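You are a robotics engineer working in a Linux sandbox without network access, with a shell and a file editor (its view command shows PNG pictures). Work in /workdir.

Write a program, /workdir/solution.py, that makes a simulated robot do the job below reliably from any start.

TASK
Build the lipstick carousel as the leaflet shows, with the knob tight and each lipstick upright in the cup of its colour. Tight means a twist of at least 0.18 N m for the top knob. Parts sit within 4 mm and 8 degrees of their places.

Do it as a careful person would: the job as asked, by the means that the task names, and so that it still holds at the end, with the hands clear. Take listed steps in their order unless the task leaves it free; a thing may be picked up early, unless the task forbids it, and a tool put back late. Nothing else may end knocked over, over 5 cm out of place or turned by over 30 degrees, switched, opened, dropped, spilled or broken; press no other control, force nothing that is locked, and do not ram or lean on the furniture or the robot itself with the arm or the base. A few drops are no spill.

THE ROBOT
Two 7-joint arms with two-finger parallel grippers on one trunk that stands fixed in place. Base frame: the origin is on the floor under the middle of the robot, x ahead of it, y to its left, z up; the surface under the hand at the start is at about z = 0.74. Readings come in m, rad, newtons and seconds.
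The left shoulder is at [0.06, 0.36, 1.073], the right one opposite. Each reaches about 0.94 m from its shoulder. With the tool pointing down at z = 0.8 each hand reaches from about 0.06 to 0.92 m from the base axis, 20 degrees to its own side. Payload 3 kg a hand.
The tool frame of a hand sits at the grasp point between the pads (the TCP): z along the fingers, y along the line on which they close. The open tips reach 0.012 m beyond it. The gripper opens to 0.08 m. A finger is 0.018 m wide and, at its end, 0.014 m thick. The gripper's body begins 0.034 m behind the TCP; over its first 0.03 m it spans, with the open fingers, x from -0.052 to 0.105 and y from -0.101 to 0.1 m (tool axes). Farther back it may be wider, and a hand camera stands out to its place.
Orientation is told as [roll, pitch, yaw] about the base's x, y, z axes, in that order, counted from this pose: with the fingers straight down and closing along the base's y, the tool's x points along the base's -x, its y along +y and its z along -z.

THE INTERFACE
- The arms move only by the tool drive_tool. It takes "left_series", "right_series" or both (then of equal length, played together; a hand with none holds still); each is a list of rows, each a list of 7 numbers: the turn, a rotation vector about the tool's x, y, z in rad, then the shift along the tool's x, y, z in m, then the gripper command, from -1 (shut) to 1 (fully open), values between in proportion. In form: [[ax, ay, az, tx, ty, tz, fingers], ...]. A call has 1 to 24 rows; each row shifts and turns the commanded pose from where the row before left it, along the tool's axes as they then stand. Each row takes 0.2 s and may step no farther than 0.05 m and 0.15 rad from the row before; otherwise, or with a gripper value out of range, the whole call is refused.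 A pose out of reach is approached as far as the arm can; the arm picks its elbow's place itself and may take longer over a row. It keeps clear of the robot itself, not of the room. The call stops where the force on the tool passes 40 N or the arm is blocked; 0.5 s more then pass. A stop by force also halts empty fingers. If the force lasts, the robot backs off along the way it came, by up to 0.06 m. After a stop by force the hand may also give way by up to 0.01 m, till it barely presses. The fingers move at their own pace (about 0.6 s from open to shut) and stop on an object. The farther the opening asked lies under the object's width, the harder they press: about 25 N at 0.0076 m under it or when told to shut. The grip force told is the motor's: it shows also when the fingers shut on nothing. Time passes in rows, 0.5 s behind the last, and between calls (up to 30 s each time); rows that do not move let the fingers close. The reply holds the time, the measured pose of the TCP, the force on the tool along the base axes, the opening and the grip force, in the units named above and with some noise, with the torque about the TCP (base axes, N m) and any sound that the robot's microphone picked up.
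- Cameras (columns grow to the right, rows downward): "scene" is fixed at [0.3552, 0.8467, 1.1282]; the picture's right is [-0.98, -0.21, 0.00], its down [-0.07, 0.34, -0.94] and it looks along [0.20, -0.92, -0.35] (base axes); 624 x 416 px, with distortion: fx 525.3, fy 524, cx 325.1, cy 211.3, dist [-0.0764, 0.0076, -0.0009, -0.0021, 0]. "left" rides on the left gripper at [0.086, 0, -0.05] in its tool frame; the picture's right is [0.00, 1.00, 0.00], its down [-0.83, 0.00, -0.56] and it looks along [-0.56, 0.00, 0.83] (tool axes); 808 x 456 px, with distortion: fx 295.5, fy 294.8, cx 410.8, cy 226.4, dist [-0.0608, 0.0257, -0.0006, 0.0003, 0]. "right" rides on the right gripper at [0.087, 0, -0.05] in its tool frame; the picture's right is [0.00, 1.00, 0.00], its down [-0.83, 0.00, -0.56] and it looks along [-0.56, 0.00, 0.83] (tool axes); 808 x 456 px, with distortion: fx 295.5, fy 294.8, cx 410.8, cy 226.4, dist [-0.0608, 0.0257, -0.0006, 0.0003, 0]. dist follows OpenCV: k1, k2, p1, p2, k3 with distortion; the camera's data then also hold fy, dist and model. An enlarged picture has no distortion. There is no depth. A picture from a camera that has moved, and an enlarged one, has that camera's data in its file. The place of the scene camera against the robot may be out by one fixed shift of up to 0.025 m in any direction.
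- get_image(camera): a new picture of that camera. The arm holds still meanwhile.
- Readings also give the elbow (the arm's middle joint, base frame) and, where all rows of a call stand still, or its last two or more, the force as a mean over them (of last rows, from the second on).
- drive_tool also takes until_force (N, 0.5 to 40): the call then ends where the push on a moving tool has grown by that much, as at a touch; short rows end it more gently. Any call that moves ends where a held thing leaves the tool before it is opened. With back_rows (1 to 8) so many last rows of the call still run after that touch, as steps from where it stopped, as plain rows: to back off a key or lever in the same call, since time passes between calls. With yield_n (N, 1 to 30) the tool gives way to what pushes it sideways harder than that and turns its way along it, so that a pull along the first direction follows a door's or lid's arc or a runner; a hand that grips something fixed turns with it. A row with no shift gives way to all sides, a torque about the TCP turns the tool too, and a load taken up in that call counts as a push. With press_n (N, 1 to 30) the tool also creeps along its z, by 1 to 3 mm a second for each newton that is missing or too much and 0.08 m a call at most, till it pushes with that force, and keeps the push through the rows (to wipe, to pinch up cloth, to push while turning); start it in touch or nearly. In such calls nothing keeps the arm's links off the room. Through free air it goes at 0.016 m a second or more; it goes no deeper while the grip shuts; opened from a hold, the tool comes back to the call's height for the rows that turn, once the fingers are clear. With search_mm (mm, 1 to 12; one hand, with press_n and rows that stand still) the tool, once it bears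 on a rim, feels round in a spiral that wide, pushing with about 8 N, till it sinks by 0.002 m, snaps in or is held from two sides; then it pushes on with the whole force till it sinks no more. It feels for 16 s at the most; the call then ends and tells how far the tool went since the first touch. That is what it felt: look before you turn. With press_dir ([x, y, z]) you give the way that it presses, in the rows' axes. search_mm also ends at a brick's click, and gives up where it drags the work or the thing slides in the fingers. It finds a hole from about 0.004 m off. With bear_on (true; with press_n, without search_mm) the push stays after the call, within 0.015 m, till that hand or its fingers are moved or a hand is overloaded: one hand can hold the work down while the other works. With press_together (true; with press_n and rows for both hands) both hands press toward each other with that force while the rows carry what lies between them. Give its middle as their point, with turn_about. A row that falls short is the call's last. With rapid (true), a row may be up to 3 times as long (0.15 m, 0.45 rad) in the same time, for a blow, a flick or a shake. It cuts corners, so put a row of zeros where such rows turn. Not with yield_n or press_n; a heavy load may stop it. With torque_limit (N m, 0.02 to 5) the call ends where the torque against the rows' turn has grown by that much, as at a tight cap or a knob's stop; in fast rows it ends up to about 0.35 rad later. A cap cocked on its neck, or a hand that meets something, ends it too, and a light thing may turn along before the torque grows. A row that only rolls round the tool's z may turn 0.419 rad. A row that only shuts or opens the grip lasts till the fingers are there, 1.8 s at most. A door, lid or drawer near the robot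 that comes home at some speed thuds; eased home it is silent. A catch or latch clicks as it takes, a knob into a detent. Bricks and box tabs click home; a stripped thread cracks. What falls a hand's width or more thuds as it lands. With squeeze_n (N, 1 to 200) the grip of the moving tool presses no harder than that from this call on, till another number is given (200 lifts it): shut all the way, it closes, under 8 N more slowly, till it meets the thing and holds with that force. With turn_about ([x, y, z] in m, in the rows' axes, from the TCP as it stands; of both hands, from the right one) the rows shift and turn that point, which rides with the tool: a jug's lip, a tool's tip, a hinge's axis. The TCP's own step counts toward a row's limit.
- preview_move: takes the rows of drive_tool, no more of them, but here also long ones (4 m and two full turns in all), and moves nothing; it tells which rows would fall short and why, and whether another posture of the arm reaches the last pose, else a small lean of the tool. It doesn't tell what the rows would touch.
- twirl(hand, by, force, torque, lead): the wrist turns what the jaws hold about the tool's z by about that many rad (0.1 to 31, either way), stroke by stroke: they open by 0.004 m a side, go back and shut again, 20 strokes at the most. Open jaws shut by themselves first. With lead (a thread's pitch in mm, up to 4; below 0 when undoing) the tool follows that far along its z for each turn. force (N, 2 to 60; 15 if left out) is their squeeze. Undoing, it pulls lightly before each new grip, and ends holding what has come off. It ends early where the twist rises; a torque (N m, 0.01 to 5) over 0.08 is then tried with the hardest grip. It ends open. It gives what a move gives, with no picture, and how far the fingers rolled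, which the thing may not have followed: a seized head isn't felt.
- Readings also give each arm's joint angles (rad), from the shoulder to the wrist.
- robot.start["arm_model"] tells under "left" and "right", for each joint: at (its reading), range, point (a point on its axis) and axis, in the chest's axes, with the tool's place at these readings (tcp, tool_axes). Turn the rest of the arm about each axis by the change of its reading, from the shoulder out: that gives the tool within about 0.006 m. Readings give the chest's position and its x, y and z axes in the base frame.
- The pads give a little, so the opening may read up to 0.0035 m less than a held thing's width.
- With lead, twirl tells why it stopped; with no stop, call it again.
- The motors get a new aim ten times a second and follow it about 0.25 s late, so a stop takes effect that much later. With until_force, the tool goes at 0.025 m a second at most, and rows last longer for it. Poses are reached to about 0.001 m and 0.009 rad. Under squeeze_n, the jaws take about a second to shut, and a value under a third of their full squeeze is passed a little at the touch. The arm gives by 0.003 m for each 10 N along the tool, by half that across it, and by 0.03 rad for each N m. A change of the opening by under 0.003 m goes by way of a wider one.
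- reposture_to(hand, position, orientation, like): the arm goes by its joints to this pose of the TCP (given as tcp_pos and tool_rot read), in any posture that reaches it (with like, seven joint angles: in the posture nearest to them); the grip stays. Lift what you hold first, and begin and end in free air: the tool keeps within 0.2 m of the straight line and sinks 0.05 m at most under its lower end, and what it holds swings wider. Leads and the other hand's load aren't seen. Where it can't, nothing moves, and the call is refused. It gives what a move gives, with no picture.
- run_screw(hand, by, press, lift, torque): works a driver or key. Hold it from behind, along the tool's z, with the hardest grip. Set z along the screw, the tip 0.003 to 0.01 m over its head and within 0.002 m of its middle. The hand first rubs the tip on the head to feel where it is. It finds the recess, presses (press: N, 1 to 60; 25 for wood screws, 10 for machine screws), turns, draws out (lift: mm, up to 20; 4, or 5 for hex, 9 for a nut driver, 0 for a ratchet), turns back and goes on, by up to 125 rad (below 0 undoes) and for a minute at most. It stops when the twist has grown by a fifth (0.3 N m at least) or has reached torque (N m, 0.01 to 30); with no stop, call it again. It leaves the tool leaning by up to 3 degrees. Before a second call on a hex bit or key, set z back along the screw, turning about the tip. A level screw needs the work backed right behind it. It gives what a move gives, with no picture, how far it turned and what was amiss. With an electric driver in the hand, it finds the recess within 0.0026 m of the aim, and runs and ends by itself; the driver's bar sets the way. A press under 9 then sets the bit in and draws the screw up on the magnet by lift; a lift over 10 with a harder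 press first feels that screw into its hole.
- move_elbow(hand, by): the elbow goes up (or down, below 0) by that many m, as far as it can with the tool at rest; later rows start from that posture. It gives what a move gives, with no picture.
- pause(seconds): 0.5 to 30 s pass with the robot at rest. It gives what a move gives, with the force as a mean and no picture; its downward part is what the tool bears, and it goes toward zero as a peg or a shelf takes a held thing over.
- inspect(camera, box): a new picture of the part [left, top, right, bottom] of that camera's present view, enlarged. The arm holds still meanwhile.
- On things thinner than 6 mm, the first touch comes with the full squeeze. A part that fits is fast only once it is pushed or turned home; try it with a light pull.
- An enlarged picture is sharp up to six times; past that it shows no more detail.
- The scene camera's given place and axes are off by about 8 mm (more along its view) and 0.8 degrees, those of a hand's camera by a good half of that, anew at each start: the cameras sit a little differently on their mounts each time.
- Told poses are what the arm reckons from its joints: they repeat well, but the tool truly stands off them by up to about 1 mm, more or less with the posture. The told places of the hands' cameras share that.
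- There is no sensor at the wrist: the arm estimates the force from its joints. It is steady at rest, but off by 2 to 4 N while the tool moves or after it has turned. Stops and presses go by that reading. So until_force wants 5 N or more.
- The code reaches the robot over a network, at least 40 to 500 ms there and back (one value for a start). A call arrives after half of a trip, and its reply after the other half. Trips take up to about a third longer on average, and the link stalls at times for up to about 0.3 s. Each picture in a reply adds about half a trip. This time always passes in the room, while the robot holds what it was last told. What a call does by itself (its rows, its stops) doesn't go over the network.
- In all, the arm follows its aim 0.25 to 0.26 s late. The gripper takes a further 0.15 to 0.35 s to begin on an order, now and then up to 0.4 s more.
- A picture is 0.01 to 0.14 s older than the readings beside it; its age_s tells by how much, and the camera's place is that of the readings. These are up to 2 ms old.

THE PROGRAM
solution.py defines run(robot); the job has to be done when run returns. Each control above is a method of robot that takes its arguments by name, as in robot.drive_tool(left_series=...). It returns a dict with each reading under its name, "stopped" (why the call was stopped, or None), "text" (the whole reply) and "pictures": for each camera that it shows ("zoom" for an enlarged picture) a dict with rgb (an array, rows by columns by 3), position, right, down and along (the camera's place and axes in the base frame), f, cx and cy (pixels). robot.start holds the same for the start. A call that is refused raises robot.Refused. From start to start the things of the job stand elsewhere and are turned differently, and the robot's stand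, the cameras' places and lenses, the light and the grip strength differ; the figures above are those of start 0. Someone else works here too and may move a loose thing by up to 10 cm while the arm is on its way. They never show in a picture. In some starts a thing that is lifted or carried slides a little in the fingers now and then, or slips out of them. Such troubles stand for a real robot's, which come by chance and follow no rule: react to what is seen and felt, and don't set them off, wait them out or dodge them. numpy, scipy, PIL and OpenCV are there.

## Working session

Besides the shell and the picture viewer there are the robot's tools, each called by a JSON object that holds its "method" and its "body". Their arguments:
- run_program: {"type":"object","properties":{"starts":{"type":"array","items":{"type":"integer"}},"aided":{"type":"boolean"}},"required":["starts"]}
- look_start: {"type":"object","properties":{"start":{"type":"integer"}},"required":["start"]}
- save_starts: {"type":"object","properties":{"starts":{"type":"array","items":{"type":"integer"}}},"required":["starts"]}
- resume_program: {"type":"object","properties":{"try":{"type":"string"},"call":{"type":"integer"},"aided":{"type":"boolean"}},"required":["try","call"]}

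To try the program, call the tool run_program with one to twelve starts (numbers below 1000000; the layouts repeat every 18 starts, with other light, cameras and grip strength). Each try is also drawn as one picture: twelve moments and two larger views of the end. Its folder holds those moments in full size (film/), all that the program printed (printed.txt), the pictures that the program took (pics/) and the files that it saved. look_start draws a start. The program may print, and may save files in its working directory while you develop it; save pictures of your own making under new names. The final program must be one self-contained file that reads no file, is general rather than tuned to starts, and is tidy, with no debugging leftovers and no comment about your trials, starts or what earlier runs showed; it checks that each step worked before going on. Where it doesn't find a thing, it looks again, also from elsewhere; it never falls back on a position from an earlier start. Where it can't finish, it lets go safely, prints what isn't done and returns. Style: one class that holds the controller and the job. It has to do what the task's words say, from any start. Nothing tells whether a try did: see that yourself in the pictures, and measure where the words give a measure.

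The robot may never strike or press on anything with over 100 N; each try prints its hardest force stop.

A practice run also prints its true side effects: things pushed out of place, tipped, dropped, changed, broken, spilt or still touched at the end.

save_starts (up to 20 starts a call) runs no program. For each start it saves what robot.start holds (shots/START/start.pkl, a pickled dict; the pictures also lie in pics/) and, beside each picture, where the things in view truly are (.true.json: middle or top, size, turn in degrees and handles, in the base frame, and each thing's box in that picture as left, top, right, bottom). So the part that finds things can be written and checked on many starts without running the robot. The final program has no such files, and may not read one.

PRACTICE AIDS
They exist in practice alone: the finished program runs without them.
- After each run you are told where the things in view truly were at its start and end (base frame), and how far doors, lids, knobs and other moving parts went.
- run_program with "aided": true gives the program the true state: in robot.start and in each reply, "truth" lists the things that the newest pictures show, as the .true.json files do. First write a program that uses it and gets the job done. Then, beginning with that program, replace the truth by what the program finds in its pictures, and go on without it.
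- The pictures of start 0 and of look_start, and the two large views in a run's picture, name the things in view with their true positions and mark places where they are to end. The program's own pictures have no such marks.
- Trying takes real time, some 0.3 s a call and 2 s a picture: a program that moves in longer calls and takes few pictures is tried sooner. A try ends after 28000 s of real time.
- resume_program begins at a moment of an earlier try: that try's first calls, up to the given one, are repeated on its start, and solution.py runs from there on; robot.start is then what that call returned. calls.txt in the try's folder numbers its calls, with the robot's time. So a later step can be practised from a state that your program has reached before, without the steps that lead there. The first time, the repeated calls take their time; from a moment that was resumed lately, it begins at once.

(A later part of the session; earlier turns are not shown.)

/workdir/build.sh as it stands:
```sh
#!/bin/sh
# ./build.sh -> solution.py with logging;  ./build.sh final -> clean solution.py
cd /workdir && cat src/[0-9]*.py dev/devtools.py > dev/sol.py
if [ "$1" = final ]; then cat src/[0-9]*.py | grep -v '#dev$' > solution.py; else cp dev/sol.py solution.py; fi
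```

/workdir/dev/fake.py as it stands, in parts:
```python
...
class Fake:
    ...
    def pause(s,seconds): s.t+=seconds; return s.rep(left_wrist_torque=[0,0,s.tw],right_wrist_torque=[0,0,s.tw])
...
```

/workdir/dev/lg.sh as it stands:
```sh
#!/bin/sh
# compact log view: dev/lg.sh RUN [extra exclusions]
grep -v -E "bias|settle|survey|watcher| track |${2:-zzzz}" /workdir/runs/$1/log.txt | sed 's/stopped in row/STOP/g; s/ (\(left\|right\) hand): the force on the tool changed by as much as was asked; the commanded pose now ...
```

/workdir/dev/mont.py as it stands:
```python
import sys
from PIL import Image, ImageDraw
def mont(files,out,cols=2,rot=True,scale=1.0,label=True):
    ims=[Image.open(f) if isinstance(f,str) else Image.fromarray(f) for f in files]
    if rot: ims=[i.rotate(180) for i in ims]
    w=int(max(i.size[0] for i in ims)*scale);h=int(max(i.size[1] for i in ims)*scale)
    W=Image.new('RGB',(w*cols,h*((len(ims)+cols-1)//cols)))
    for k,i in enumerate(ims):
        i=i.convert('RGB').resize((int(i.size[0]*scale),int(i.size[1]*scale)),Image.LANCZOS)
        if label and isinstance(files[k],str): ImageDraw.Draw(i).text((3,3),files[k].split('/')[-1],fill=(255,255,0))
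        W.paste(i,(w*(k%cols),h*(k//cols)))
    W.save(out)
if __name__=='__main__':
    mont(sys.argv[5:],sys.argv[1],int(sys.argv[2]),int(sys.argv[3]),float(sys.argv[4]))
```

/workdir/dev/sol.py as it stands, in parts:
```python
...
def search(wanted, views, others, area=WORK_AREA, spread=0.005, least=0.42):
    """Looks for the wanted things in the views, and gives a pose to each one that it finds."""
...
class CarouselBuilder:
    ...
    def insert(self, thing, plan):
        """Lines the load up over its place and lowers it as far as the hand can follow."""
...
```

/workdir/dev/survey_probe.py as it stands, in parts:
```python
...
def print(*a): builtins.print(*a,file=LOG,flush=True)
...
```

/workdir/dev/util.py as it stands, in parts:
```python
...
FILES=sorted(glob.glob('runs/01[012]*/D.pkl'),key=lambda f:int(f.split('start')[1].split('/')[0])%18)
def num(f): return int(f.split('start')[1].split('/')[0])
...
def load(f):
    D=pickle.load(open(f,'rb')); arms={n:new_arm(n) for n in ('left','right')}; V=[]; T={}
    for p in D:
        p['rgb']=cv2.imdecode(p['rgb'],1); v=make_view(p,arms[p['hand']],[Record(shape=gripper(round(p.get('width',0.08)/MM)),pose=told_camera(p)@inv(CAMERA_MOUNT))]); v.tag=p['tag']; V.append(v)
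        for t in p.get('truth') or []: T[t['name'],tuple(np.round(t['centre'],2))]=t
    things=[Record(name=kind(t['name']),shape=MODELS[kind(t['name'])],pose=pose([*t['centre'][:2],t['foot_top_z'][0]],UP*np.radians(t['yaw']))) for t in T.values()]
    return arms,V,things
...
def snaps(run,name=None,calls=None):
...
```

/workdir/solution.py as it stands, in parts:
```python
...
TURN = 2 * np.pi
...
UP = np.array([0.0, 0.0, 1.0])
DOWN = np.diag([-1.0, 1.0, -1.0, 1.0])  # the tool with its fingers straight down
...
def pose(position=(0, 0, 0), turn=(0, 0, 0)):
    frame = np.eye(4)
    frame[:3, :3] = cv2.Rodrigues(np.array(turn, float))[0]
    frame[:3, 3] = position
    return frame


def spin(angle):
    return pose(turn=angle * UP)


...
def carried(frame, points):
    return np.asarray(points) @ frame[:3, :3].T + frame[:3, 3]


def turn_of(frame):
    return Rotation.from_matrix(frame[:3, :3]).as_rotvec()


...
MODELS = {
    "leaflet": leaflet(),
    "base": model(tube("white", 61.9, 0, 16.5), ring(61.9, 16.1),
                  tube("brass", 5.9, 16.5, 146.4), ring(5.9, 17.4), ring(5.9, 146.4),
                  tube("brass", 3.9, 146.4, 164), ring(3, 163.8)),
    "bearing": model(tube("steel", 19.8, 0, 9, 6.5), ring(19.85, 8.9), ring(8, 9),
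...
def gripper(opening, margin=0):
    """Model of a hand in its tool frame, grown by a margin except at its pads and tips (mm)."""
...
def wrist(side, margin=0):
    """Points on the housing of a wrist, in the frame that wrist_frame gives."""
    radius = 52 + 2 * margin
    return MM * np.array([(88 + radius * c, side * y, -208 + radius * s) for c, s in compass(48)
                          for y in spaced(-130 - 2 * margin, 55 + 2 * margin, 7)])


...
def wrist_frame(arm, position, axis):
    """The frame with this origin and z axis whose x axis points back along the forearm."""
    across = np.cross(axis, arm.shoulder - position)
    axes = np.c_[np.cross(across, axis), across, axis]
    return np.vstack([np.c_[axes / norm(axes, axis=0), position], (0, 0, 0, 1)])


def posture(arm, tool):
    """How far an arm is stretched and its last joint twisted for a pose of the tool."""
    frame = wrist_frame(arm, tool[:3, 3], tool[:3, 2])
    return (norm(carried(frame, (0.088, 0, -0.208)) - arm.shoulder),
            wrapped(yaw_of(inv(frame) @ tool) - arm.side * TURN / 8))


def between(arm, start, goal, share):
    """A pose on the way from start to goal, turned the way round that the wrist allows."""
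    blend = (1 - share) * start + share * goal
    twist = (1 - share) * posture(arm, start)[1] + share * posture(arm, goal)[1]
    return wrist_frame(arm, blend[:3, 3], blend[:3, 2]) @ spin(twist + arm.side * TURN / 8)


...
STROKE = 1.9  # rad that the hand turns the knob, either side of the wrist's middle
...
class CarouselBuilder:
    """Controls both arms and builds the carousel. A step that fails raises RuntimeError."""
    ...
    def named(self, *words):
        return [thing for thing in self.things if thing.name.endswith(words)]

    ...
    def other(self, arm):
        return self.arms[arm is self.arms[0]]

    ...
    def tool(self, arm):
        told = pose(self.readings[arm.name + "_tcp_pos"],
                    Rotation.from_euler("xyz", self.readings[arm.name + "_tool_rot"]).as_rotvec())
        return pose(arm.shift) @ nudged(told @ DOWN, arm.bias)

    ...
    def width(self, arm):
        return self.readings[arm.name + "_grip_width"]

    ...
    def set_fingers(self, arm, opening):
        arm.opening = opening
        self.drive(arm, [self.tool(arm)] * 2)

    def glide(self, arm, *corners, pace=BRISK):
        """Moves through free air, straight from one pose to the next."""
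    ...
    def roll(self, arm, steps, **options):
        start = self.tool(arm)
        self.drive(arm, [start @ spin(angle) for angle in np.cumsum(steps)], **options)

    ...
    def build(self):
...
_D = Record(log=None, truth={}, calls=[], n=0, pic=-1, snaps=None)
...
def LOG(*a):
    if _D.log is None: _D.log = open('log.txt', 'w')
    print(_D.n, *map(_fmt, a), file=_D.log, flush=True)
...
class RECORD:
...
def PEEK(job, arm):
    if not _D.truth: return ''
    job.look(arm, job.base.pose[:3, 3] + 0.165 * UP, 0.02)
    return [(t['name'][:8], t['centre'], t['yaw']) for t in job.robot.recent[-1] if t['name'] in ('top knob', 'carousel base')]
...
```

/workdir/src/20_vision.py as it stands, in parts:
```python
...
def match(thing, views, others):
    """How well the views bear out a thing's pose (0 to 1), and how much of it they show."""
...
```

```bash
cd /workdir && cat dev/util.py dev/ed.py && cat dev/fake.py | head -70 && grep -n " track base" runs/019_start44/log.txt | tail -3 | cut -c1-120; grep -n " track base" runs/019_start48/log.txt | tail -3| cut -c1-120; grep -n " track base" runs/019_start42/log.txt | tail -2| cut -c1-120; ls runs/019_start44
```

```text
import os
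os.environ['OMP_NUM_THREADS']=os.environ['OPENBLAS_NUM_THREADS']='1'
import sys,glob,pickle,time,json
sys.path.insert(0,'/workdir/dev'); os.chdir('/workdir')
from sol import *
import sol
from mont import mont
cv2.setNumThreads(1)
np.set_printoptions(suppress=True,precision=3,linewidth=220)
FILES=sorted(glob.glob('runs/01[012]*/D.pkl'),key=lambda f:int(f.split('start')[1].split('/')[0])%18)
def num(f): return int(f.split('start')[1].split('/')[0])
def new_arm(n): return Record(name=n,side=1 if n=='left' else -1,shoulder=np.array([.06,.36 if n=='left' else -.36,1.073]),shift=np.zeros(3),mount_error=np.eye(4),table_tone=np.zeros(3))
def kind(n):
    n=n.replace('new ','')
    return {'carousel base':'base','black collar':'washer','top knob':'knob','thrust bearing':'bearing','large pink turntable':'large turntable','spacer sleeve':'sleeve','small cream turntable':'small turntable'}.get(n,n)
def load(f):
    D=pickle.load(open(f,'rb')); arms={n:new_arm(n) for n in ('left','right')}; V=[]; T={}
    for p in D:
        p['rgb']=cv2.imdecode(p['rgb'],1); v=make_view(p,arms[p['hand']],[Record(shape=gripper(round(p.get('width',0.08)/MM)),pose=told_camera(p)@inv(CAMERA_MOUNT))]); v.tag=p['tag']; V.append(v)
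        for t in p.get('truth') or []: T[t['name'],tuple(np.round(t['centre'],2))]=t
    things=[Record(name=kind(t['name']),shape=MODELS[kind(t['name'])],pose=pose([*t['centre'][:2],t['foot_top_z'][0]],UP*np.radians(t['yaw']))) for t in T.values()]
    return arms,V,things
def draw(view,things,others=None,scale=1,crop=None,gain=1.3):
    im=cv2.resize(np.clip(view.rgb*gain,0,255).astype(np.uint8),None,fx=scale,fy=scale,interpolation=cv2.INTER_CUBIC)
    for t in things:
        X,n=outline(t,view,things if others is None else others)
        for u in (project(view,X)[0]+.5)*scale-.5:
            x,y=np.round(u).astype(int); im[y,x]=(0,255,255)
            if view.lens[0,0]*scale>700: im[y:y+2,x:x+2]=(0,255,255)
    if crop is not None:
        u=((project(view,crop[0])[0]+.5)*scale-.5); im=cv2.getRectSubPix(im,(crop[1],crop[1]),(float(round(u[0]))+.5,float(round(u[1]))+.5))
    return im
def dims(pairs,name):
    "pairs: (thing, view, others); prints corrections of each ring and wall"
    rows=[]; keys={}
    def col(k): return keys.setdefault(k,len(keys))
    for t,v,O in pairs:
        if name not in t.name: continue
        s=edge_offsets(t,v,O,0.001)
        if s is None: continue
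        L=carried(inv(t.pose),s.points)*1000; W=s.ways@t.pose[:3,:3]; E=t.shape.edges[:,:3]*1000; C=s.ways@camera_of(v)[:3,:2]
        for X,w,c2,o,n,wt in zip(L,W,C,s.offset*1000,s.noise*1000,s.weight):
            r={col(('t',id(t),k)):w[k] for k in range(3)}; r[col(('t',id(t),3))]=(X[0]*w[1]-X[1]*w[0])/50
            r.update({col(('v',id(t),id(v),k)):c2[k] for k in range(2)})
            d=norm(E-X,axis=1); edge=d.min()<1e-3; T=t.shape.edges[d.argmin(),3:]; c=np.zeros(2); tag=''
            if t.name=='small turntable':
                for sh in SHADES:
                    q=cup_place(sh)[:2]
                    if norm(X[:2]-q)<15 and (not edge or abs((X[:2]-q)@T[:2])<1e-3): c=q; tag='cup'; r[col(('pitch',0,0,'r'))]=w[:2]@q/norm(q)
            rad=X[:2]-c; R=round(float(norm(rad)),2)
            if t.name=='divider':
                r[col(('y',round(abs(X[1]),2),0,'r'))]=w[1]*np.sign(X[1])
                if abs(T[2])>.5: r[col(('x',round(abs(X[0]),2),0,'r'))]=w[0]*np.sign(X[0])
            elif edge and abs(rad@T[:2])>1e-2:
                k=np.argmin(abs(X[:2])); key=('rib',round(abs(X[k]),2),round(X[2],2)); r[col(key+('r',))]=w[k]*np.sign(X[k]); r[col(key+('z',))]=w[2]
            elif edge:
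                key=(tag+'ring',R,round(X[2],2)); r[col(key+('r',))]=w[:2]@rad/R; r[col(key+('z',))]=w[2]
            elif t.name=='knob' and X[2]>t.shape.tubes[0,5]*1000:
                z0=t.shape.tubes[0,5]*1000; q=X-[0,0,z0]; key=('dome',round(norm(q),1),z0); r[col(key+('r',))]=w@q/norm(q); r[col(key+('z',))]=w[2]
            else: r[col((tag+'wall',R,0,'r'))]=w[:2]@rad/R
            rows.append((r,o,n,wt))
    if not rows: return
    import scipy.sparse as sp
    A=sp.csr_matrix(([x for r in rows for x in r[0].values()],([i for i,r in enumerate(rows) for _ in r[0]],[k for r in rows for k in r[0]])))
    o,n,wt=np.array([r[1:] for r in rows]).T; x=np.zeros(len(keys))
    pr=np.diag([1/{'t':3,'v':.3}.get(k[0],.7)**2 for k in keys])
    for tol in (1,.5,.3,0,0):
        w=.2*wt/n**2/(1+((o-A@x)/np.maximum(1.5*n,tol))**2); H=(A.T@sp.diags(w)@A).toarray()+pr; x=np.linalg.solve(H,A.T@(w*o))
    out=[]
    for k,i in sorted((k,i) for k,i in keys.items() if k[-1]=='r'):
        m=A[:,i].nonzero()[0]; j=keys.get(k[:3]+('z',)); res=(o-A@x)[m]
        out.append(f"{k[0]}({k[1]:g}>{k[1]+x[i]:.2f}"+(f",{k[2]:g}>{k[2]+x[j]:.2f}" if j else '')+f") w{wt[m].mean():.1f} e{np.average(abs(res),weights=w[m]+1e-9):.2f}")
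    print(name,len(rows),'; '.join(out))
class _Un(pickle.Unpickler):
    def find_class(s,m,n): return getattr(sol,n) if n=='CarouselBuilder' else super().find_class(m,n)
    def persistent_load(s,k): return MODELS[k[1]] if k[0]=='model' else gripper(k[1]) if k[0]=='gripper' else None
def snaps(run,name=None,calls=None):
    "yields (call, name, job, args) with the views' pictures restored"
    pics=[p for p in sorted(glob.glob(f'runs/{run}/pics/*.png'),key=lambda p:int(p.split('/')[-1].split('_')[0])) if '/000_' not in p]
    f=open(f'runs/{run}/snaps.pkl','rb')
    while f.peek(1):
        n,nm,truth,args=_Un(f).load()
        if name not in(None,nm) or calls and n not in calls: continue
        for a in args:
            for v in a if isinstance(a,list) else []:
                if hasattr(v,'source'):
                    w=make_view({**v.source[1],'rgb':cv2.imread(pics[v.source[0]])[...,::-1]},v.arm,v.screens); vars(v).update(vars(w)); v.file=pics[v.source[0]]
        job=CarouselBuilder.__new__(CarouselBuilder); vars(job).update(args[0])
        sol._D.truth=truth; sol._D.n=n; sol._D.log=sys.stdout
        yield n,nm,job,args[1:]
class Edit:
    def __init__(s,p): s.p='/workdir/'+p; s.s=open(s.p).read()
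    def __enter__(s): return s
    def __exit__(s,t,*a):
        if t is None: open(s.p,'w').write(s.s)
    def sub(s,a,b,n=1):
        assert s.s.count(a)>=1 and (n==0 or s.s.count(a)==n),(s.s.count(a),a)
        s.s=s.s.replace(a,b)
    def between(s,a,b,new):
        i=s.s.index(a); j=s.s.index(b,i) if b else len(s.s); s.s=s.s[:i]+new+s.s[j:]
"kinematic stand-in that checks the program's flow; vision is stubbed with stored poses"
from util import *
det=pickle.load(open('my/det.pkl','rb'))
class Fake:
    replaying=True
    class Refused(Exception): pass
    def __init__(s):
        s.start=pickle.load(open('shots/0/start.pkl','rb')); s.r=dict(s.start); s.t=0; s.pics=0
        s.T={h:pose(s.r[h+'_tcp_pos'],Rotation.from_euler('xyz',s.r[h+'_tool_rot']).as_rotvec())@DOWN for h in('left','right')}
    def rep(s,**k):
        for h,T in s.T.items(): s.r[h+'_tcp_pos']=T[:3,3].tolist(); s.r[h+'_tool_rot']=Rotation.from_matrix((T@DOWN)[:3,:3]).as_euler('xyz').tolist()
        return {**s.r,'t':round(s.t,1),'text':'','pictures':{},'stopped':None,**k}
    def drive_tool(s,**k):
        json.dumps(k)
        for h in s.T:
            rows=k.get(h+'_series')
            if rows is None: continue
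            assert 1<=len(rows)<=24,len(rows)
            for r in rows:
                roll=norm(r[:2])+norm(r[3:6])==0
                assert norm(r[:3])<=(0.419 if roll else 0.15) and norm(r[3:6])<=0.05 and abs(r[6])<=1,r
                s.T[h]=s.T[h]@pose(r[3:6],r[:3]); s.t+=.2
            w=(r[6]+1)*.04
            if w==0 and s.r[h+'_grip_force']<5: s.r[h+'_grip_width']=GRIPS[min([t for t in s.job.things if t.name in GRIPS],key=lambda t:norm(carried(t.pose,(0,0,GRIPS[t.name][1]*MM+.012))-s.T[h][:3,3])).name][2]*MM
            elif w: s.r[h+'_grip_width']=w
            s.r[h+'_grip_force']=25*(w==0)
        s.t+=.7; s.tw=0.3*('press_n' in k)
        return s.rep(left_wrist_torque=[0,0,s.tw],right_wrist_torque=[0,0,s.tw])
    def pause(s,seconds): s.t+=seconds; return s.rep(left_wrist_torque=[0,0,s.tw],right_wrist_torque=[0,0,s.tw])
    def pic(s,c):
        C=s.T[c]@CAMERA_MOUNT; s.pics+=1; return {**s.start['pictures'][c],'position':C[:3,3],'right':C[:3,0],'down':C[:3,1],'along':C[:3,2]}
    def get_image(s,camera): return s.rep(pictures={camera:s.pic(camera)})
    def inspect(s,camera,box): json.dumps(box); assert 0<=box[0]<box[2]<=808 and 0<=box[1]<box[3]<=456,box; return s.rep(pictures={'zoom':s.pic(camera)})
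def one(f):
    robot=Fake(); robot.job=job=CarouselBuilder(robot); T=det[f][1]
    P={id(t):(p if p is not None else pose((0.925,0.333,0.74))) for t,(n,p) in zip(job.things,T)}
    def search(wanted,*a,**k):
        for t in wanted: t.pose=P[id(t)].copy()
    arms,V,TR=load(f)
    for n in arms: vars(arms[n]).update(vars(det[f][0][n]))
    sol.evidence_maps=lambda v,o,a: evidence_maps(V,o,a)
    sol.search=search; sol.fit=sol.turn_to_fit=sol.SHOW=lambda *a,**k:None; sol.match=lambda *a:Record(score=1,shown=1,edge=1,colour=1)
    out=[]
    sol.LOG=lambda *a: out.append(' '.join(map(sol._fmt,a))) if a[0] in('==','SETBACK') else None
    t0=time.time(); job.build(); print(f'--- layout {num(f)%18} t={robot.t:.0f} pics={robot.pics} cpu={time.time()-t0:.0f}\n'+'\n'.join(l for l in out if len(sys.argv)==2 or '!' in l or 'SETB' in l),flush=True)
if __name__=='__main__':
    from multiprocessing import Pool
    Pool(2).map(one,[f for f in FILES if len(sys.argv)<2 or str(num(f)%18) in sys.argv],1)
369:264   track base [0.5855 -0.0826 0.7406]   0.00/0.50/0.00 0.00/0.50/0.00 err [ 0.5 -1.6  0.6] tilt 0
377:268   track base [0.5847 -0.0829 0.7404]   0.00/0.50/0.00 0.00/0.50/0.00 err [-0.3 -1.9  0.4] tilt 0
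444:366   track base [0.5896 -0.0785 0.7401]   0.00/0.50/0.00 0.00/0.50/0.00 err [-3.4 -2.5  0.1] tilt 0
332:235   track base [0.5760 0.0184 0.7408]   0.00/0.50/0.00 0.00/0.50/0.00 err [-1.   1.4  0.8] tilt 0
340:238   track base [0.5756 0.0188 0.7408]   0.00/0.50/0.00 0.00/0.50/0.00 err [-1.4  1.8  0.8] tilt 0
461:384   track base [0.5789 0.0187 0.7402]   0.00/0.50/0.00 0.00/0.50/0.00 err [-4.1  1.7  0.2] tilt 0
337:241   track base [0.6013 -0.0444 0.7408]   0.00/0.50/0.00 0.19/0.45/0.00 err [-0.7  0.6  0.8] tilt 0
345:245   track base [0.6013 -0.0445 0.7401]   0.00/0.50/0.00 0.27/0.50/0.01 err [-0.7  0.5  0.1] tilt 0
calls.txt
film
film.png
log.txt
pics
printed.txt
snaps.pkl
solution.py
```

```bash
cd /workdir && for s in 019_start46 019_start49 019_start51 019_start43 019_start50; do echo "#### $s"; dev/lg.sh $s " pick | error | stroke | twist " | grep -B4 -A2 SETBACK | grep -v "^--" | cut -c1-170; done
```

```text
#### 019_start46
47 == large turntable 121.8 left 3.5 0.044 (0.429 -0.7561) 0
53 lower [0.2 0. 0. ] None (-0.2 -1 1.3)
54 held [ 0.2 -0.1 41.1] 0.0304 23.4 (0 -0.6 0.6)
56 T 144.2 STOP 7 (left hand): the held thing left the tool; the commanded pose is now the measured one
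57 SETBACK the large turntable does not sit in the fingers ((0.0099 [0.5620 0.2723 0.9666]) (0.08 [0.6469 -0.3985 1.0301])) 145.9
64 found large turntable [0.5621 0.2744 0.7449] -4.4 0.66/0.97/0.84 0.65/0.97/0.86 0.61/0.92/0.84 err [ 0.1 -1.6 -0.1] tilt 0 yaw -0.4
64 == large turntable 157.5 left 3.4 0.044 (0.4287 -0.7038) 0
246 == knob 539.4 left 0.8 0.04 (0.6016 0.1038) 0
252 lower [ 0.8 -0.3 -0.1] None (-2.1 1.3 -0.5)
253 held [ 0.8 -0.4 13.8] 0.0262 22.9 (-1.7 1.1 -0.5)
255 T 561.6 heard: thud | STOP 11 (left hand): the held thing left the tool; the commanded pose is now the measured one
256 SETBACK the knob does not sit in the fingers ((0.0099 [0.7179 0.3384 0.9435]) (0.08 [0.6483 -0.3996 1.0294])) 563.6
263 found knob [0.7350 0.4305 0.7395] 0.75/0.93/0.53 0.74/0.92/0.61 0.74/0.91/0.65
263 == knob 574.6 left 0.7 0.04 (0.6011 0.1041) 0
274 load knob [0.6468 -0.0194 0.9225] 0.44/0.75/0.50 0.68/0.84/0.47
279 lower [0.1 0.3 0.9] None (1.4 2.2 1.9)
283 seat [0. 0.2 0.3] [-0.1 0.1 0. ]
283 seat knob [0.6473 -0.0191 0.9022] 0.67/0.84/0.55 0.64/0.80/0.85
351 SETBACK the knob is not on the post ((0.0796 [0.6485 0.3608 1.0314]) (0.0301 [0.6464 -0.0196 0.9040])) 765
359 found knob MISSING
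365 found knob MISSING
#### 019_start49
45 seat bearing [0.6719 0.0433 0.7580] 0.71/0.67/0.66 0.66/0.57/0.66 err [-1.1 -0.7 0.5] tilt 0
45 == large turntable 103.8 left 3.4 0.044 (0.4723 -0.5949) 2.107e-08
51 lower [ 0.4 -0.2 -0.7] None (0.6 -0.6 0.7)
52 held [-0.3 -0. 40. ] 0.0304 27.8 (0.3 -1.6 -0.2)
54 SETBACK the large turntable does not sit in the fingers ((0.01 [0.6143 0.3739 0.8157]) (0.08 [0.6718 -0.3376 1.0304])) 122.1
61 found large turntable [0.6142 0.3721 0.7448] 87.8 0.71/0.96/0.83 0.69/0.94/0.86 0.70/0.94/0.84 err [-0.8 -0.9 -0.2] tilt 0 yaw -0.2
61 == large turntable 131.2 left 3.4 0.044 (0.473 -0.5502) 2.107e-08
208 seat small turntable [0.6717 0.0428 0.8432] -56.0 0.82/0.90/0.78 0.82/0.88/0.64 err [-1.3 -1.2 0.2] tilt 0 yaw -0.0
208 == washer 391.2 left 1.3 0.0436 (0.4242 -0.06388) 0
215 T 404.9 STOP 6 force
215 lower [-0.1 0.3 3.4] STOP 6 force (-0.5 -0.3 1.3)
215 SETBACK the fingers do not get down beside the washer ((0.0438 [0.5448 0.2425 0.7620]) (0.08 [0.6717 -0.3364 1.0311])) 404.9
222 found washer [0.5444 0.2421 0.7448] 0.64/0.85/0.82 0.67/0.73/0.83 0.70/0.84/0.83
222 == washer 414.4 left 2.2 0.0436 (0.4242 -1.199) 0
228 lower [-0.2 0.6 0.6] None (-1.7 0.4 -0.6)
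229 held [ 0.3 -0.2 14.2] 0.0325 28.2 (0.6 2 1.2)
230 SETBACK the washer does not sit in the fingers ((0.0425 [0.5436 0.2424 0.7593]) (0.08 [0.6717 -0.3363 1.0310])) 431.2
237 found washer [0.5422 0.2451 0.7445] 0.70/0.83/0.82 0.66/0.78/0.83 0.69/0.83/0.83
237 == washer 441.9 left 2.4 0.0436 (0.4215 0.6387) 1.49e-08
250 lower [-0.3 0.7 0.2] None (-0.3 0.9 0.3)
254 seat [-0.1 0.4 0.1] [ 0.2 -0.4 0. ]
254 seat washer [0.6716 0.0430 0.8866] 0.73/0.74/0.70 0.78/0.75/0.63
254 == knob 470.6 left 1.1 0.04 (0.6034 1.511) 1.49e-08
256 SETBACK the knob is not where it was ((0.0397 [0.7346 0.2596 0.8686]) (0.08 [0.6715 -0.3362 1.0309])) 476.7
263 found knob [0.7289 0.2708 0.7444] 0.65/0.89/0.56 0.63/0.91/0.57 0.62/0.90/0.56
263 == knob 487.2 left 0.5 0.04 (0.5964 -0.3071) 0
#### 019_start51
47 == large turntable 106.6 left 3.5 0.044 (0.2893 0.7622) 2.107e-08
53 lower [-0.1 0.5 0.2] None (-0.3 -0.7 0.2)
54 held [-0.4 0.4 41.2] 0.0304 30.5 (0 0.6 0.2)
55 T 124.9 STOP 6 (left hand): the held thing left the tool; the commanded pose is now the measured one
56 SETBACK the large turntable does not sit in the fingers ((0.01 [0.4229 0.3040 0.8159]) (0.08 [0.4008 -0.4765 1.0309])) 126.2
63 found large turntable [0.4229 0.3033 0.7448] 0.5 0.69/0.94/0.84 0.65/0.96/0.86 0.66/0.91/0.84 err [-0.1 1.3 -0.2] tilt 0 yaw -0.5
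63 == large turntable 135.4 left 3.5 0.044 (0.2904 -0.775) 0
136 T 255.5 right hand out of reach, approached as far as the arm can: row 1 (row 1: the arm would meet the robot's body; short by 0.004 m and 0.0 rad)
138 in hand [ 0. 0.3 -0. ] [ 1.1 -1.3 0. ]
138 load divider [0.2579 -0.1293 0.8127] 42.3 0.73/0.50/0.37 0.69/0.66/0.55 err [-0.3 1. -0.3] tilt 1 yaw -0.7
139 T 257 right hand out of reach, approached as far as the arm can: row 1 (row 1: the arm would meet the robot's body; short by 0.004 m and 0.0 rad)
139 SETBACK the divider does not go into its place ((0.0796 [0.3995 0.2834 1.0294]) (0.0034 [0.2429 -0.1430 0.8492])) 257
140 T 257.9 right hand out of reach, approached as far as the arm can: row 1 (row 1: the arm would meet the robot's body; short by 0.018 m and 0.0 rad)
141 T 258.7 right hand out of reach, approached as far as the arm can: row 1 (row 1: the arm would meet the robot's body; short by 0.01 m and 0.017 rad)
#### 019_start43
447 in hand [ 0.4 0.9 -0.2] [-2.2 6.3 -0. ]
447 load orange lipstick [0.5446 0.0343 0.8846] 0.66/0.73/0.59 0.71/0.79/0.21 err [-0.4 -1.6 2.6] tilt 1
449 T 785.5 STOP 10 force
449 lower [-0.4 -1. 3.5] STOP 10 force (-0.8 -1.1 0.9)
450 SETBACK the orange lipstick does not go into its place ((0.0798 [0.5448 0.4546 1.0307]) (0.0179 [0.5447 0.0365 0.9519])) 787.5
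453 T 796.5 STOP 10 force
453 lower [ 1. -0.6 3. ] STOP 10 force (0.2 0.8 0.1)
#### 019_start50
213 seat washer [0.6523 0.0406 0.8870] 0.75/0.73/0.69 0.77/0.76/0.61
213 == knob 409.5 left 1.1 0.04 (0.5903 -0.9342) 0
219 T 421.6 STOP 10 force
219 lower [ 0.5 -0.5 3.1] STOP 10 force (-0.1 -0.1 0.1)
219 SETBACK the fingers do not get down beside the knob ((0.0403 [0.7284 0.3189 0.7620]) (0.0801 [0.6523 -0.3401 1.0280])) 421.6
226 found knob [0.7276 0.3190 0.7436] 0.74/0.87/0.57 0.71/0.94/0.56 0.80/0.89/0.57
226 == knob 432.2 left 1.6 0.04 (0.5907 0.2005) 0
```

```bash
cd /workdir && python - <<'E'
import glob,re
import numpy as np
for f in sorted(glob.glob('runs/01[89]*/log.txt')):
    out=[];name=None;g=None
    for l in open(f):
        if ' == ' in l: name=re.match(r'\d+ == ([a-z ]+) \d',l).group(1)
        m=re.search(r'in hand \[(.*?)\] \[(.*?)\]',l)
        if m:
            a,b=(np.array(x.split(),float) for x in m.groups())
            if abs(a).max()>2.5 or abs(b).max()>70: out.append(f'{name}{a}{b[1]:.0f}')
        m=re.search(r'held \[.*?\] \S+ (\S+)',l)
        if m: g=m.group(1)
        if 'left the tool' in l: out.append('OUT:'+name)
    print(f[5:-8],g,name,out)
E
```

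```text
018_start1 None None []
018_start10 None None []
018_start12 None None []
018_start13 None None []
018_start2 32 brown lipstick ['bearing[2.8 2.9 1.8]21', 'OUT:small turntable', 'pink lipstick[-1.4  0.3  5.3]-2']
018_start3 44.1 brown lipstick ['knob[ 4.2 -0.   2.4]-18']
018_start6 None None []
018_start7 None None []
018_start8 None None []
018_start9 None None []
019_start37 35.9 brown lipstick []
019_start42 24.3 knob []
019_start43 37.4 brown lipstick []
019_start44 44.8 knob []
019_start45 30.6 brown lipstick []
019_start46 22.9 knob ['OUT:large turntable', 'OUT:knob']
019_start48 39 knob []
019_start49 28.1 brown lipstick ['pink lipstick[-0.1  0.8  5.1]-6']
019_start50 33 brown lipstick []
019_start51 30.8 divider ['OUT:large turntable']
019_start52 40.1 brown lipstick []
```

```bash
cd /workdir && cat > dev/res.py <<'E'
"python dev/res.py RUN CALL body.py -> solution.py that restores the job from the last snapshot <= CALL and runs body(job)"
import sys,subprocess
run,call,body=sys.argv[1:4]
subprocess.run('/workdir/build.sh')
open('/workdir/solution.py','a').write(f'''

class _Un(_pickle.Unpickler):
    def persistent_load(s,k): return MODELS[k[1]] if k[0]=='model' else gripper(k[1]) if k[0]=='gripper' else None
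def run(robot):
    f=open('/workdir/runs/{run}/snaps.pkl','rb')
    while f.peek(1):
        item=_Un(f).load()
        if item[0]>{call}: break
        n,nm,truth,args=item
    job=CarouselBuilder.__new__(CarouselBuilder); vars(job).update(args[0])
    job.robot=RECORD(robot); job.readings=robot.start; job.clutter=np.zeros((660,430),np.float32)
    _D.truth=truth; _D.n={call}
    body(job)
'''+open(body).read())
E
cat > dev/x1.py <<'E'
def body(job):
    place=[p for p in job.places if p.name=='knob'][0]; knob=job.named('knob')[0]
    arm=min(job.arms,key=lambda a:job.tool(a)[2,3]); arm.opening=0.036
    def say(t):
        r=job.readings; LOG(t,job.tool(arm)[:3,3],round(posture(arm,job.tool(arm))[1],2),job.width(arm),r[arm.name+'_force'],r[arm.name+'_wrist_torque'][2],(r['stopped'] or '')[11:17])
    def grip(angle):
        axis = carried(job.base.pose @ place.seats[0], 0.0175 * UP)
        return wrist_frame(arm, axis, -UP) @ spin(arm.side * TURN / 8 + angle)
    def stroke(rows,limit,press,back=True):
        angle=posture(arm,job.tool(arm))[1]
        if back: job.roll(arm,[(-STROKE-angle)/12]*12); angle=-STROKE
        job.glide(arm,grip(angle),pace=0.02); say('at')
        if abs((job.tool(arm)-grip(angle))[2,3])>0.0015: job.glide(arm,grip(angle),pace=0.02); say('at2')
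        job.set_fingers(arm,0); say(' shut')
        job.roll(arm,[0,0,0]+rows,press_n=press,torque_limit=limit); say(' turn'); st=job.readings['stopped']
        job.set_fingers(arm,0.036); say(' open')
        if not back or st: job.readings=job.robot.pause(seconds=1); say(' paus')
        LOG('   ',PEEK(job,job.other(arm)))
        return st
    for k in range(6):
        if stroke([0.06]*21,0.3,12): break
        stroke([0.3]*12,0.25,12)
    for k in range(3): stroke([0.06]*21,0.3,12,back=k!=1)
E
python dev/res.py 019_start48 356 dev/x1.py; sed -n '354,358p' runs/019_start48/calls.txt
```

```text
354 751.9 s drive_tool
355 753.9 s drive_tool
356 754.3 s inspect
357 756.1 s drive_tool
358 757.6 s drive_tool
```

{"method": "resume_program", "body": {"try": "019_start48", "call": 355, "aided": true}}

```text
start 48: the program ran to its end; ended at 830 s after 40 calls; force stops 0; side effects: none; picture: runs/020_start48/film.png
truly, at the start (base frame, m): carousel base middle [0.577, 0.017, 0.822], turned -130.0 degrees; divider middle [0.493, -0.33, 0.766], turned -90.0 degrees; divider middle [0.531, -0.33, 0.766], turned -90.0 degrees; divider middle [0.569, -0.33, 0.766], turned -90.0 degrees; divider middle [0.607, -0.33, 0.766], turned -90.0 degrees; new red lipstick middle [0.638, -0.236, 0.781], turned -166.0 degrees; new orange lipstick middle [0.421, -0.201, 0.776], turned -48.0 degrees; new beige lipstick middle [0.48, -0.104, 0.776], turned 80.0 degrees; new pink lipstick middle [0.706, -0.062, 0.776], turned 39.0 degrees; new purple lipstick middle [0.445, 0.022, 0.776], turned -69.0 degrees; new brown lipstick middle [0.493, -0.412, 0.776], turned -28.0 degrees; thrust bearing middle [0.712, 0.084, 0.744], turned -119.0 degrees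; large pink turntable middle [0.583, 0.335, 0.768], turned -90.0 degrees; spacer sleeve middle [0.603, 0.136, 0.751], turned -130.0 degrees; thrust bearing middle [0.425, 0.15, 0.744], turned -137.0 degrees; small cream turntable middle [0.533, -0.208, 0.766], turned -70.0 degrees
truly, at the end (base frame, m): carousel base middle [0.581, 0.018, 0.822], turned -131.0 degrees; divider middle [0.621, 0.045, 0.791], turned 34.0 degrees; divider middle [0.607, -0.02, 0.791], turned -56.0 degrees; divider middle [0.555, 0.058, 0.791], turned 124.0 degrees; divider middle [0.542, -0.008, 0.791], turned -146.0 degrees; new red lipstick middle [0.638, -0.236, 0.781], turned -166.0 degrees; new orange lipstick middle [0.421, -0.201, 0.776], turned -48.0 degrees; new beige lipstick middle [0.48, -0.104, 0.776], turned 80.0 degrees; new pink lipstick middle [0.706, -0.062, 0.776], turned 39.0 degrees; new purple lipstick middle [0.445, 0.022, 0.776], turned -69.0 degrees; new brown lipstick middle [0.493, -0.412, 0.776], turned -28.0 degrees; thrust bearing middle [0.582, 0.018, 0.762], turned -177.0 degrees; large pink turntable middle [0.582, 0.018, 0.789], turned 124.0 degrees; spacer sleeve middle [0.582, 0.018, 0.823], turned -102.0 degrees; thrust bearing middle [0.581, 0.019, 0.839], turned -173.0 degrees; small cream turntable middle [0.581, 0.019, 0.864], turned -145.0 degrees
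```

```bash
cd /workdir && dev/lg.sh 020_start48 | cut -c1-150
```

```text
358 at [0.5761 0.0181 0.9128] -1.9 0.0357 (1.8 2.2 -0.2) -0.22 
359 shut [0.5763 0.0177 0.9127] -1.9 0.026 (2 0.2 -1.1) -0.15 
360 turn [0.5763 0.0180 0.9120] -0.64 0.026 (-3.6 -0.1 11.3) 0.15 
361 open [0.5763 0.0180 0.9120] -0.65 0.0361 (-1 -1.5 -1.9) 0.14 
362 ((carousel (0.578 0.017 0.822) -132))
364 at [0.5756 0.0185 0.9125] -1.89 0.0361 (2.2 0.6 -1.6) -0.34 
365 shut [0.5763 0.0180 0.9126] -1.89 0.0246 (3.8 -0.8 -1) -0.26 
366 T 778.1 STOP 10 torque
366 turn [0.5767 0.0188 0.9118] -0.35 0.0246 (0.3 -1.3 1) 0.08 row 10
367 open [0.5767 0.0181 0.9117] -0.35 0.0357 (-1.6 -1.1 2.8) 0.05 
368 paus [0.5768 0.0181 0.9117] -0.35 0.0357 (-1.1 -1.1 2.8) 0.05 
369 ((carousel (0.578 0.018 0.822) -124))
371 at [0.5764 0.0185 0.9129] -1.89 0.0357 (2.5 2.4 -2.6) -0.19 
372 shut [0.5766 0.0180 0.9128] -1.89 0.0246 (3.9 0.2 -1.4) -0.13 
373 T 790.9 STOP 6 torque
373 turn [0.5777 0.0186 0.9121] -1.77 0.0248 (2.2 0.3 -1) -0.02 row 6 
374 open [0.5777 0.0186 0.9120] -1.77 0.0359 (1.4 0.7 -0.8) -0.17 
375 paus [0.5777 0.0186 0.9120] -1.77 0.0359 (1.4 0.5 -1) -0.18 
376 ((carousel (0.579 0.018 0.822) -127))
378 at [0.5761 0.0183 0.9128] -1.9 0.0359 (1.7 1.1 -1.9) -0.33 
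379 shut [0.5764 0.0178 0.9127] -1.9 0.0246 (3.5 -0.8 -2) -0.22 
380 T 803.6 STOP 7 torque
380 turn [0.5769 0.0180 0.9119] -1.82 0.0246 (1.3 -0.3 -2) -0.18 row 7 
381 open [0.5769 0.0181 0.9118] -1.82 0.0357 (1.7 0.6 -2.4) -0.24 
382 paus [0.5769 0.0181 0.9118] -1.82 0.0357 (1.3 0.7 -2.5) -0.2 
383 ((carousel (0.58 0.018 0.822) -127))
384 at [0.5759 0.0177 0.9131] -1.82 0.0357 (0.9 0.9 -1.8) -0.24 
385 shut [0.5761 0.0177 0.9131] -1.82 0.0246 (2.8 -1.5 -1.5) -0.17 
386 T 813.5 STOP 6 torque
386 turn [0.5768 0.0185 0.9121] -1.71 0.0248 (1.6 -0.3 -1.3) -0.04 row 6 
387 open [0.5768 0.0185 0.9121] -1.71 0.0359 (1.3 1.6 -1.8) -0.13 
388 paus [0.5768 0.0185 0.9121] -1.71 0.0359 (1.1 1.3 -1.5) -0.1 
389 ((carousel (0.58 0.018 0.822) -130))
391 at [0.5758 0.0183 0.9126] -1.9 0.0359 (0.6 0.7 -0.8) -0.18 
392 shut [0.5761 0.0178 0.9127] -1.9 0.0248 (2.3 -0.4 -1) -0.17 
393 T 826.1 STOP 7 torque
393 turn [0.5769 0.0181 0.9115] -1.75 0.0246 (2.4 1 -1.7) -0.13 row 7 
394 open [0.5769 0.0181 0.9115] -1.75 0.0357 (1.8 1.7 -1.6) -0.09 
395 paus [0.5769 0.0181 0.9115] -1.75 0.0357 (1.6 1.4 -1.2) -0.15 
396 ((carousel (0.581 0.018 0.822) -131))
```

```bash
cd /workdir
ls shots/5 shots/5/pics shots/11/pics 2>/dev/null | head -30; ls runs/011_start113/pics | head -40 | tr '\n' ' '; cat dev/p1.py; cat dev/p2.py | head -40; cat dev/mont.py
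```

```text
shots/11/pics:
000_left.json
000_left.png
000_left.true.json
000_right.json
000_right.png
000_right.true.json
000_scene.json
000_scene.png
000_scene.true.json

shots/5:
pics
start.pkl

shots/5/pics:
000_left.json
000_left.png
000_left.true.json
000_right.json
000_right.png
000_right.true.json
000_scene.json
000_scene.png
000_scene.true.json
000_left.json 000_left.png 000_right.json 000_right.png 000_scene.json 000_scene.png 003_left.json 003_left.png 006_left.json 006_left.png 008_left.json 008_left.png 011_left.json 011_left.png 013_left.json 013_left.png 016_left.json 016_left.png 018_right.json 018_right.png 021_right.json 021_right.png 023_right.json 023_right.png 025_right.json 025_right.png 028_right.json 028_right.png 030_right.json 030_right.png "plans the whole job on the detected layouts"
from util import *
det=pickle.load(open('my/det.pkl','rb'))
def one(f):
    arms,V,TR=load(f); A,T=det[f]
    for n in arms: vars(arms[n]).update(vars(A[n]))
    job=CarouselBuilder(Record(start=pickle.load(open('shots/0/start.pkl','rb'))))
    for t,(n,p) in zip(job.things,T):
        assert n==t.name; t.pose=p if p is not None else pose((0.925,0.333,0.74))
    job.clutter=abs(evidence_maps(V,job.standing(),WORK_AREA)(0.746,None))
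    out=f'{num(f)%18}: '; t0=time.time()
    for name in [p.name for p in job.places]:
        places=[p for p in job.places if p.name==name and p.thing is None]
        thing=next(t for t in job.named(name) if not among(t,[p.thing for p in job.places]))
        plan=plan_transfer(job.arms,thing,places if name=='divider' else places[:1],job.standing(),job.clutter)
        if plan is None: out+=f'\n  NONE {name} {thing.pose[:3,3]}\n'; places[0].thing=thing; thing.pose=places[0].carrier.pose@places[0].seats[0]; continue
        tilt=np.degrees(lean_of(plan.hold@DOWN)); aside=norm(plan.hold-plan.approach)*1000
        H=relief([o for o in job.standing() if o is not thing])
        s=plan_setting(plan.arm,thing,plan.hold,[plan.place],H)
        thing.pose=plan.place.carrier.pose@plan.seat; plan.place.thing=thing
        fall=fall_height(H,plan.arm,thing.pose@plan.hold,thing)
        out+=f"{name[:3]}:{plan.arm.name[0]}{plan.cost-s.cost:.1f}+{s.cost:.1f}"+(f" t{tilt:.0f}" if tilt>1 else '')+(f" a{aside:.0f}" if aside>1 else '')+(f" f{fall*1000:.0f}" if fall else '')+' | '
    print(out,f'{time.time()-t0:.0f}s',flush=True)
if __name__=='__main__':
    from multiprocessing import Pool
    Pool(2).map(one,[f for f in FILES if len(sys.argv)<2 or str(num(f)) in sys.argv],1)
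from util import *
det=pickle.load(open('my/det.pkl','rb'))
for st,name,fix in ((113,'sleeve',(0.925,0.333,0.74)),(117,'washer',None),(111,'knob',None)):
    f=[f for f in FILES if num(f)==st][0]; A,T=det[f]; arm=new_arm('left')
    T=[Record(name=n,shape=MODELS[n],pose=p) for n,p in T]
    t=[t for t in T if t.name==name][0]
    if fix: t.pose=pose(fix)
    print(st,name,t.pose[:3,3],'leaflet',T[0].pose[:3,3],yaw_of(T[0].pose))
    H=relief([o for o in T if o is not t and 'large' not in o.name and o.name!='sleeve']); w=GRIPS[name][2]*MM; res=[]
    for yaw,tilt,sh in product(range(60,260,5),range(5,66,5),(-1,-.5,0,.5,1)):
        hold=pose((0,0,0),np.radians(yaw)*UP)@pose(turn=(0,np.radians(tilt),0))@DOWN
        tool=t.pose@raised(hold,GRIPS[name][1]*MM-carried(hold,[(-0.009,0,0.012),(0.009,0,0.012)])[:,2].min())@pose((0,sh*(0.037-w/2),0))
        s,tw=posture(arm,tool)
        if s>0.719 or abs(tw)>2.85: continue
        op=0.08 if abs(sh)==1 else w+0.01+2*abs(sh)*(0.037-w/2)
        m=next((m for m in (12,6,3,0) if intrusion(H,arm,tool,op,m)<=0),-1)
        if m>=0: res.append((m,yaw,tilt,sh,round(s,4),round(tw,2)))
    for m in (12,6,3,0): print(m,sorted([r[1:] for r in res if r[0]==m],key=lambda r:r[3])[:9])
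import sys
from PIL import Image, ImageDraw
def mont(files,out,cols=2,rot=True,scale=1.0,label=True):
    ims=[Image.open(f) if isinstance(f,str) else Image.fromarray(f) for f in files]
    if rot: ims=[i.rotate(180) for i in ims]
    w=int(max(i.size[0] for i in ims)*scale);h=int(max(i.size[1] for i in ims)*scale)
    W=Image.new('RGB',(w*cols,h*((len(ims)+cols-1)//cols)))
    for k,i in enumerate(ims):
        i=i.convert('RGB').resize((int(i.size[0]*scale),int(i.size[1]*scale)),Image.LANCZOS)
        if label and isinstance(files[k],str): ImageDraw.Draw(i).text((3,3),files[k].split('/')[-1],fill=(255,255,0))
        W.paste(i,(w*(k%cols),h*(k//cols)))
    W.save(out)
if __name__=='__main__':
    mont(sys.argv[5:],sys.argv[1],int(sys.argv[2]),int(sys.argv[3]),float(sys.argv[4]))
```

```bash
cd /workdir && python dev/mont.py my/l5.png 2 0 1 shots/5/pics/000_scene.png runs/011_start113/pics/003_left.png shots/11/pics/000_scene.png runs/012_start119/pics/008_left.png 2>&1 | tail -1; python - <<'E'
import sys; sys.path.insert(0,'dev')
from util import *
det=pickle.load(open('my/det.pkl','rb'))
for f in FILES:
    if num(f) in (113,119):
        print(f,' | '.join(f"{n[:6]} {p[0,3]:.3f},{p[1,3]:.3f}" if p is not None else n+' None' for n,p in det[f][1] if 'lip' not in n and 'div' not in n))
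print(sorted((round(det[f][1][1][1][0,3],2),round(det[f][1][1][1][1,3],2),num(f)%18) for f in FILES))
E
```

```text
runs/011_start113/D.pkl leafle 0.809,0.071 | base 0.660,0.035 | bearin 0.504,0.070 | large  0.604,0.382 | sleeve None | small  0.611,-0.154 | washer 0.529,0.192 | knob 0.757,0.214 | bearin 0.632,0.178
runs/012_start119/D.pkl leafle 0.761,0.071 | base 0.603,0.086 | bearin 0.499,-0.031 | large  0.502,0.381 | sleeve 0.472,0.149 | small  0.542,-0.151 | washer 0.720,0.089 | knob 0.729,0.311 | bearin 0.758,0.430
[(0.29, -0.1, 15), (0.47, 0.11, 2), (0.49, 0.13, 1), (0.51, 0.06, 4), (0.54, 0.08, 7), (0.55, 0.08, 7), (0.57, -0.02, 9), (0.58, 0.02, 12), (0.59, -0.08, 8), (0.59, 0.02, 16), (0.6, -0.04, 6), (0.6, 0.09, 11), (0.64, -0.06, 0), (0.64, 0.1, 3), (0.65, -0.02, 10), (0.65, 0.04, 14), (0.66, 0.02, 17), (0.66, 0.04, 5), (0.67, 0.05, 13)]
```

View /workdir/my/l5.png

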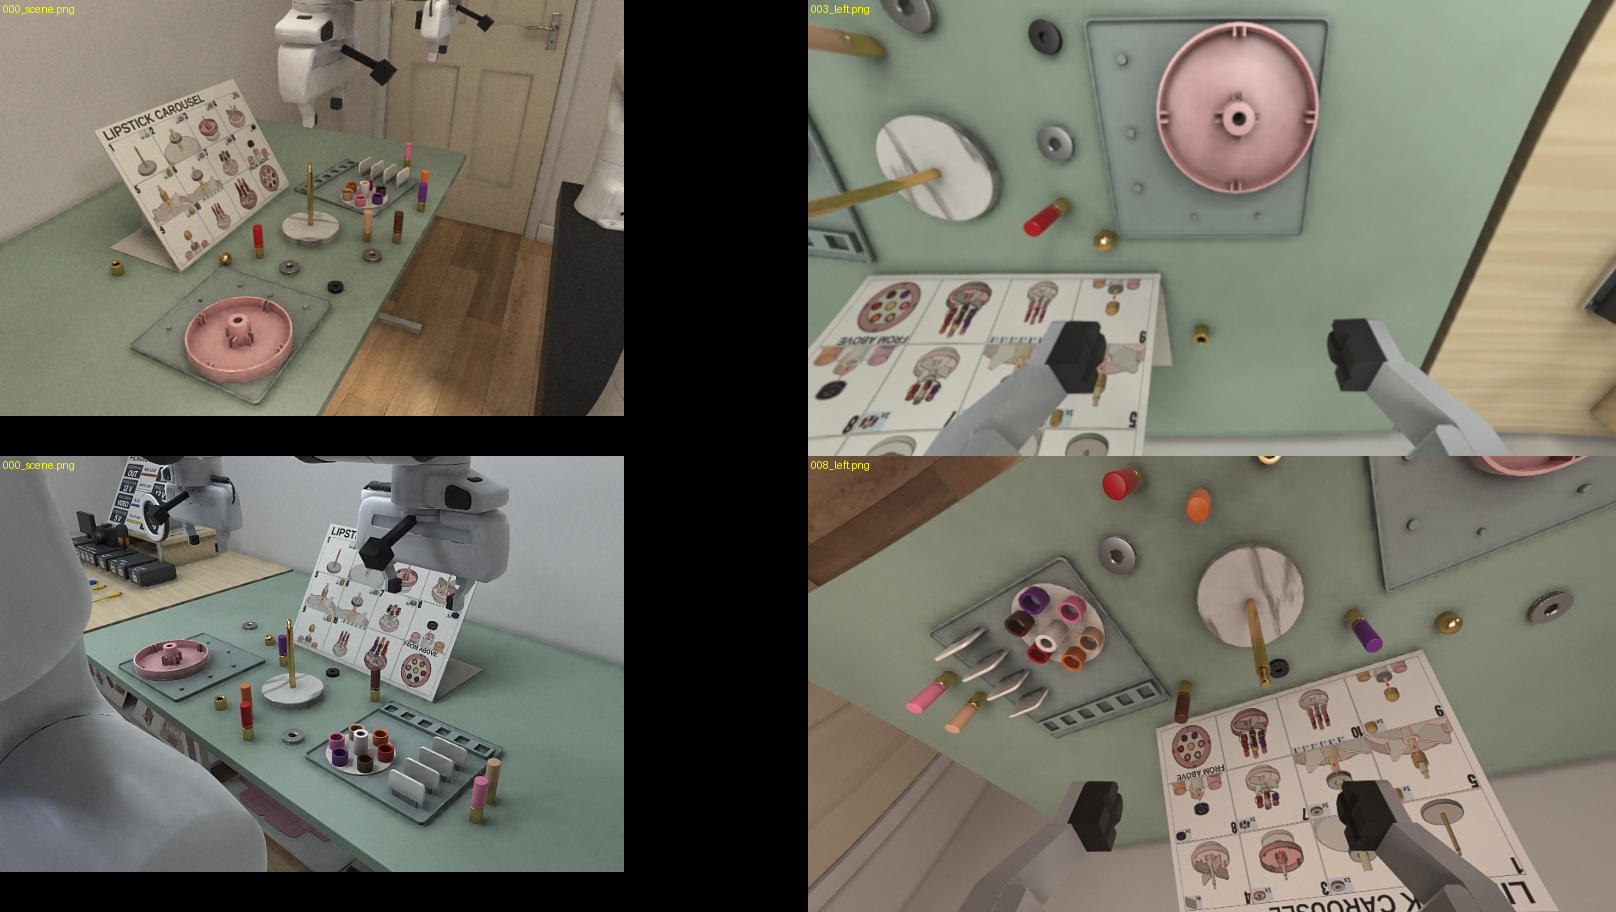

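```bash
cd /workdir && ./build.sh && cat >> solution.py <<'E'

def run(robot):
    job=CarouselBuilder(robot); arm=job.arms[1]
    job.glide(job.arms[0], pose((0.35, 0.52, 1.06)) @ DOWN)
    first=True
    for y,z in ((0.0,0.9),(-0.1,0.8),(-0.1,0.9),(-0.1,1.0),(-0.2,0.8),(-0.2,0.95),(-0.36,0.8),(-0.36,1.0),(0.1,0.9)):
        out=[]
        for yaw in (-135,-90,-45,0,45,90,135,180):
            start=job.tool(arm); goal=pose((0.40,y,z),np.radians(yaw)*UP)@DOWN
            path=[between(arm,start,goal,s) for s in (0.33,0.66,1)]+[pose((-0.015*k,0,0))@goal for k in range(1,21)]
            rows=[[*turn_of(s),*s[:3,3],1] for s in [inv(a)@b for a,b in pairwise([start,*path])]]
            r=robot.preview_move(right_series=np.round(rows,6).tolist())
            if first: LOG(r['text'][:1500],list(r)); first=False
            import re
            m=re.search(r'row (\d+)[:,] ([^;]*)',r['text'])
            if m:
                k=int(m.group(1)); T=path[k-1]; P=carried(T,gripper(80).cloud); W=carried(wrist_frame(arm,T[:3,3],T[:3,2]),wrist(-1))
                out.append(f"{yaw}:{T[0,3]:.3f}/{P[:,0].min():.3f}/{W[:,0].min():.2f}/s{posture(arm,T)[0]:.2f} {m.group(2)[-12:]}")
            else: out.append(f'{yaw}:ok')
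        LOG(y,z,' | '.join(out))
E
```

```text
(no output)
```

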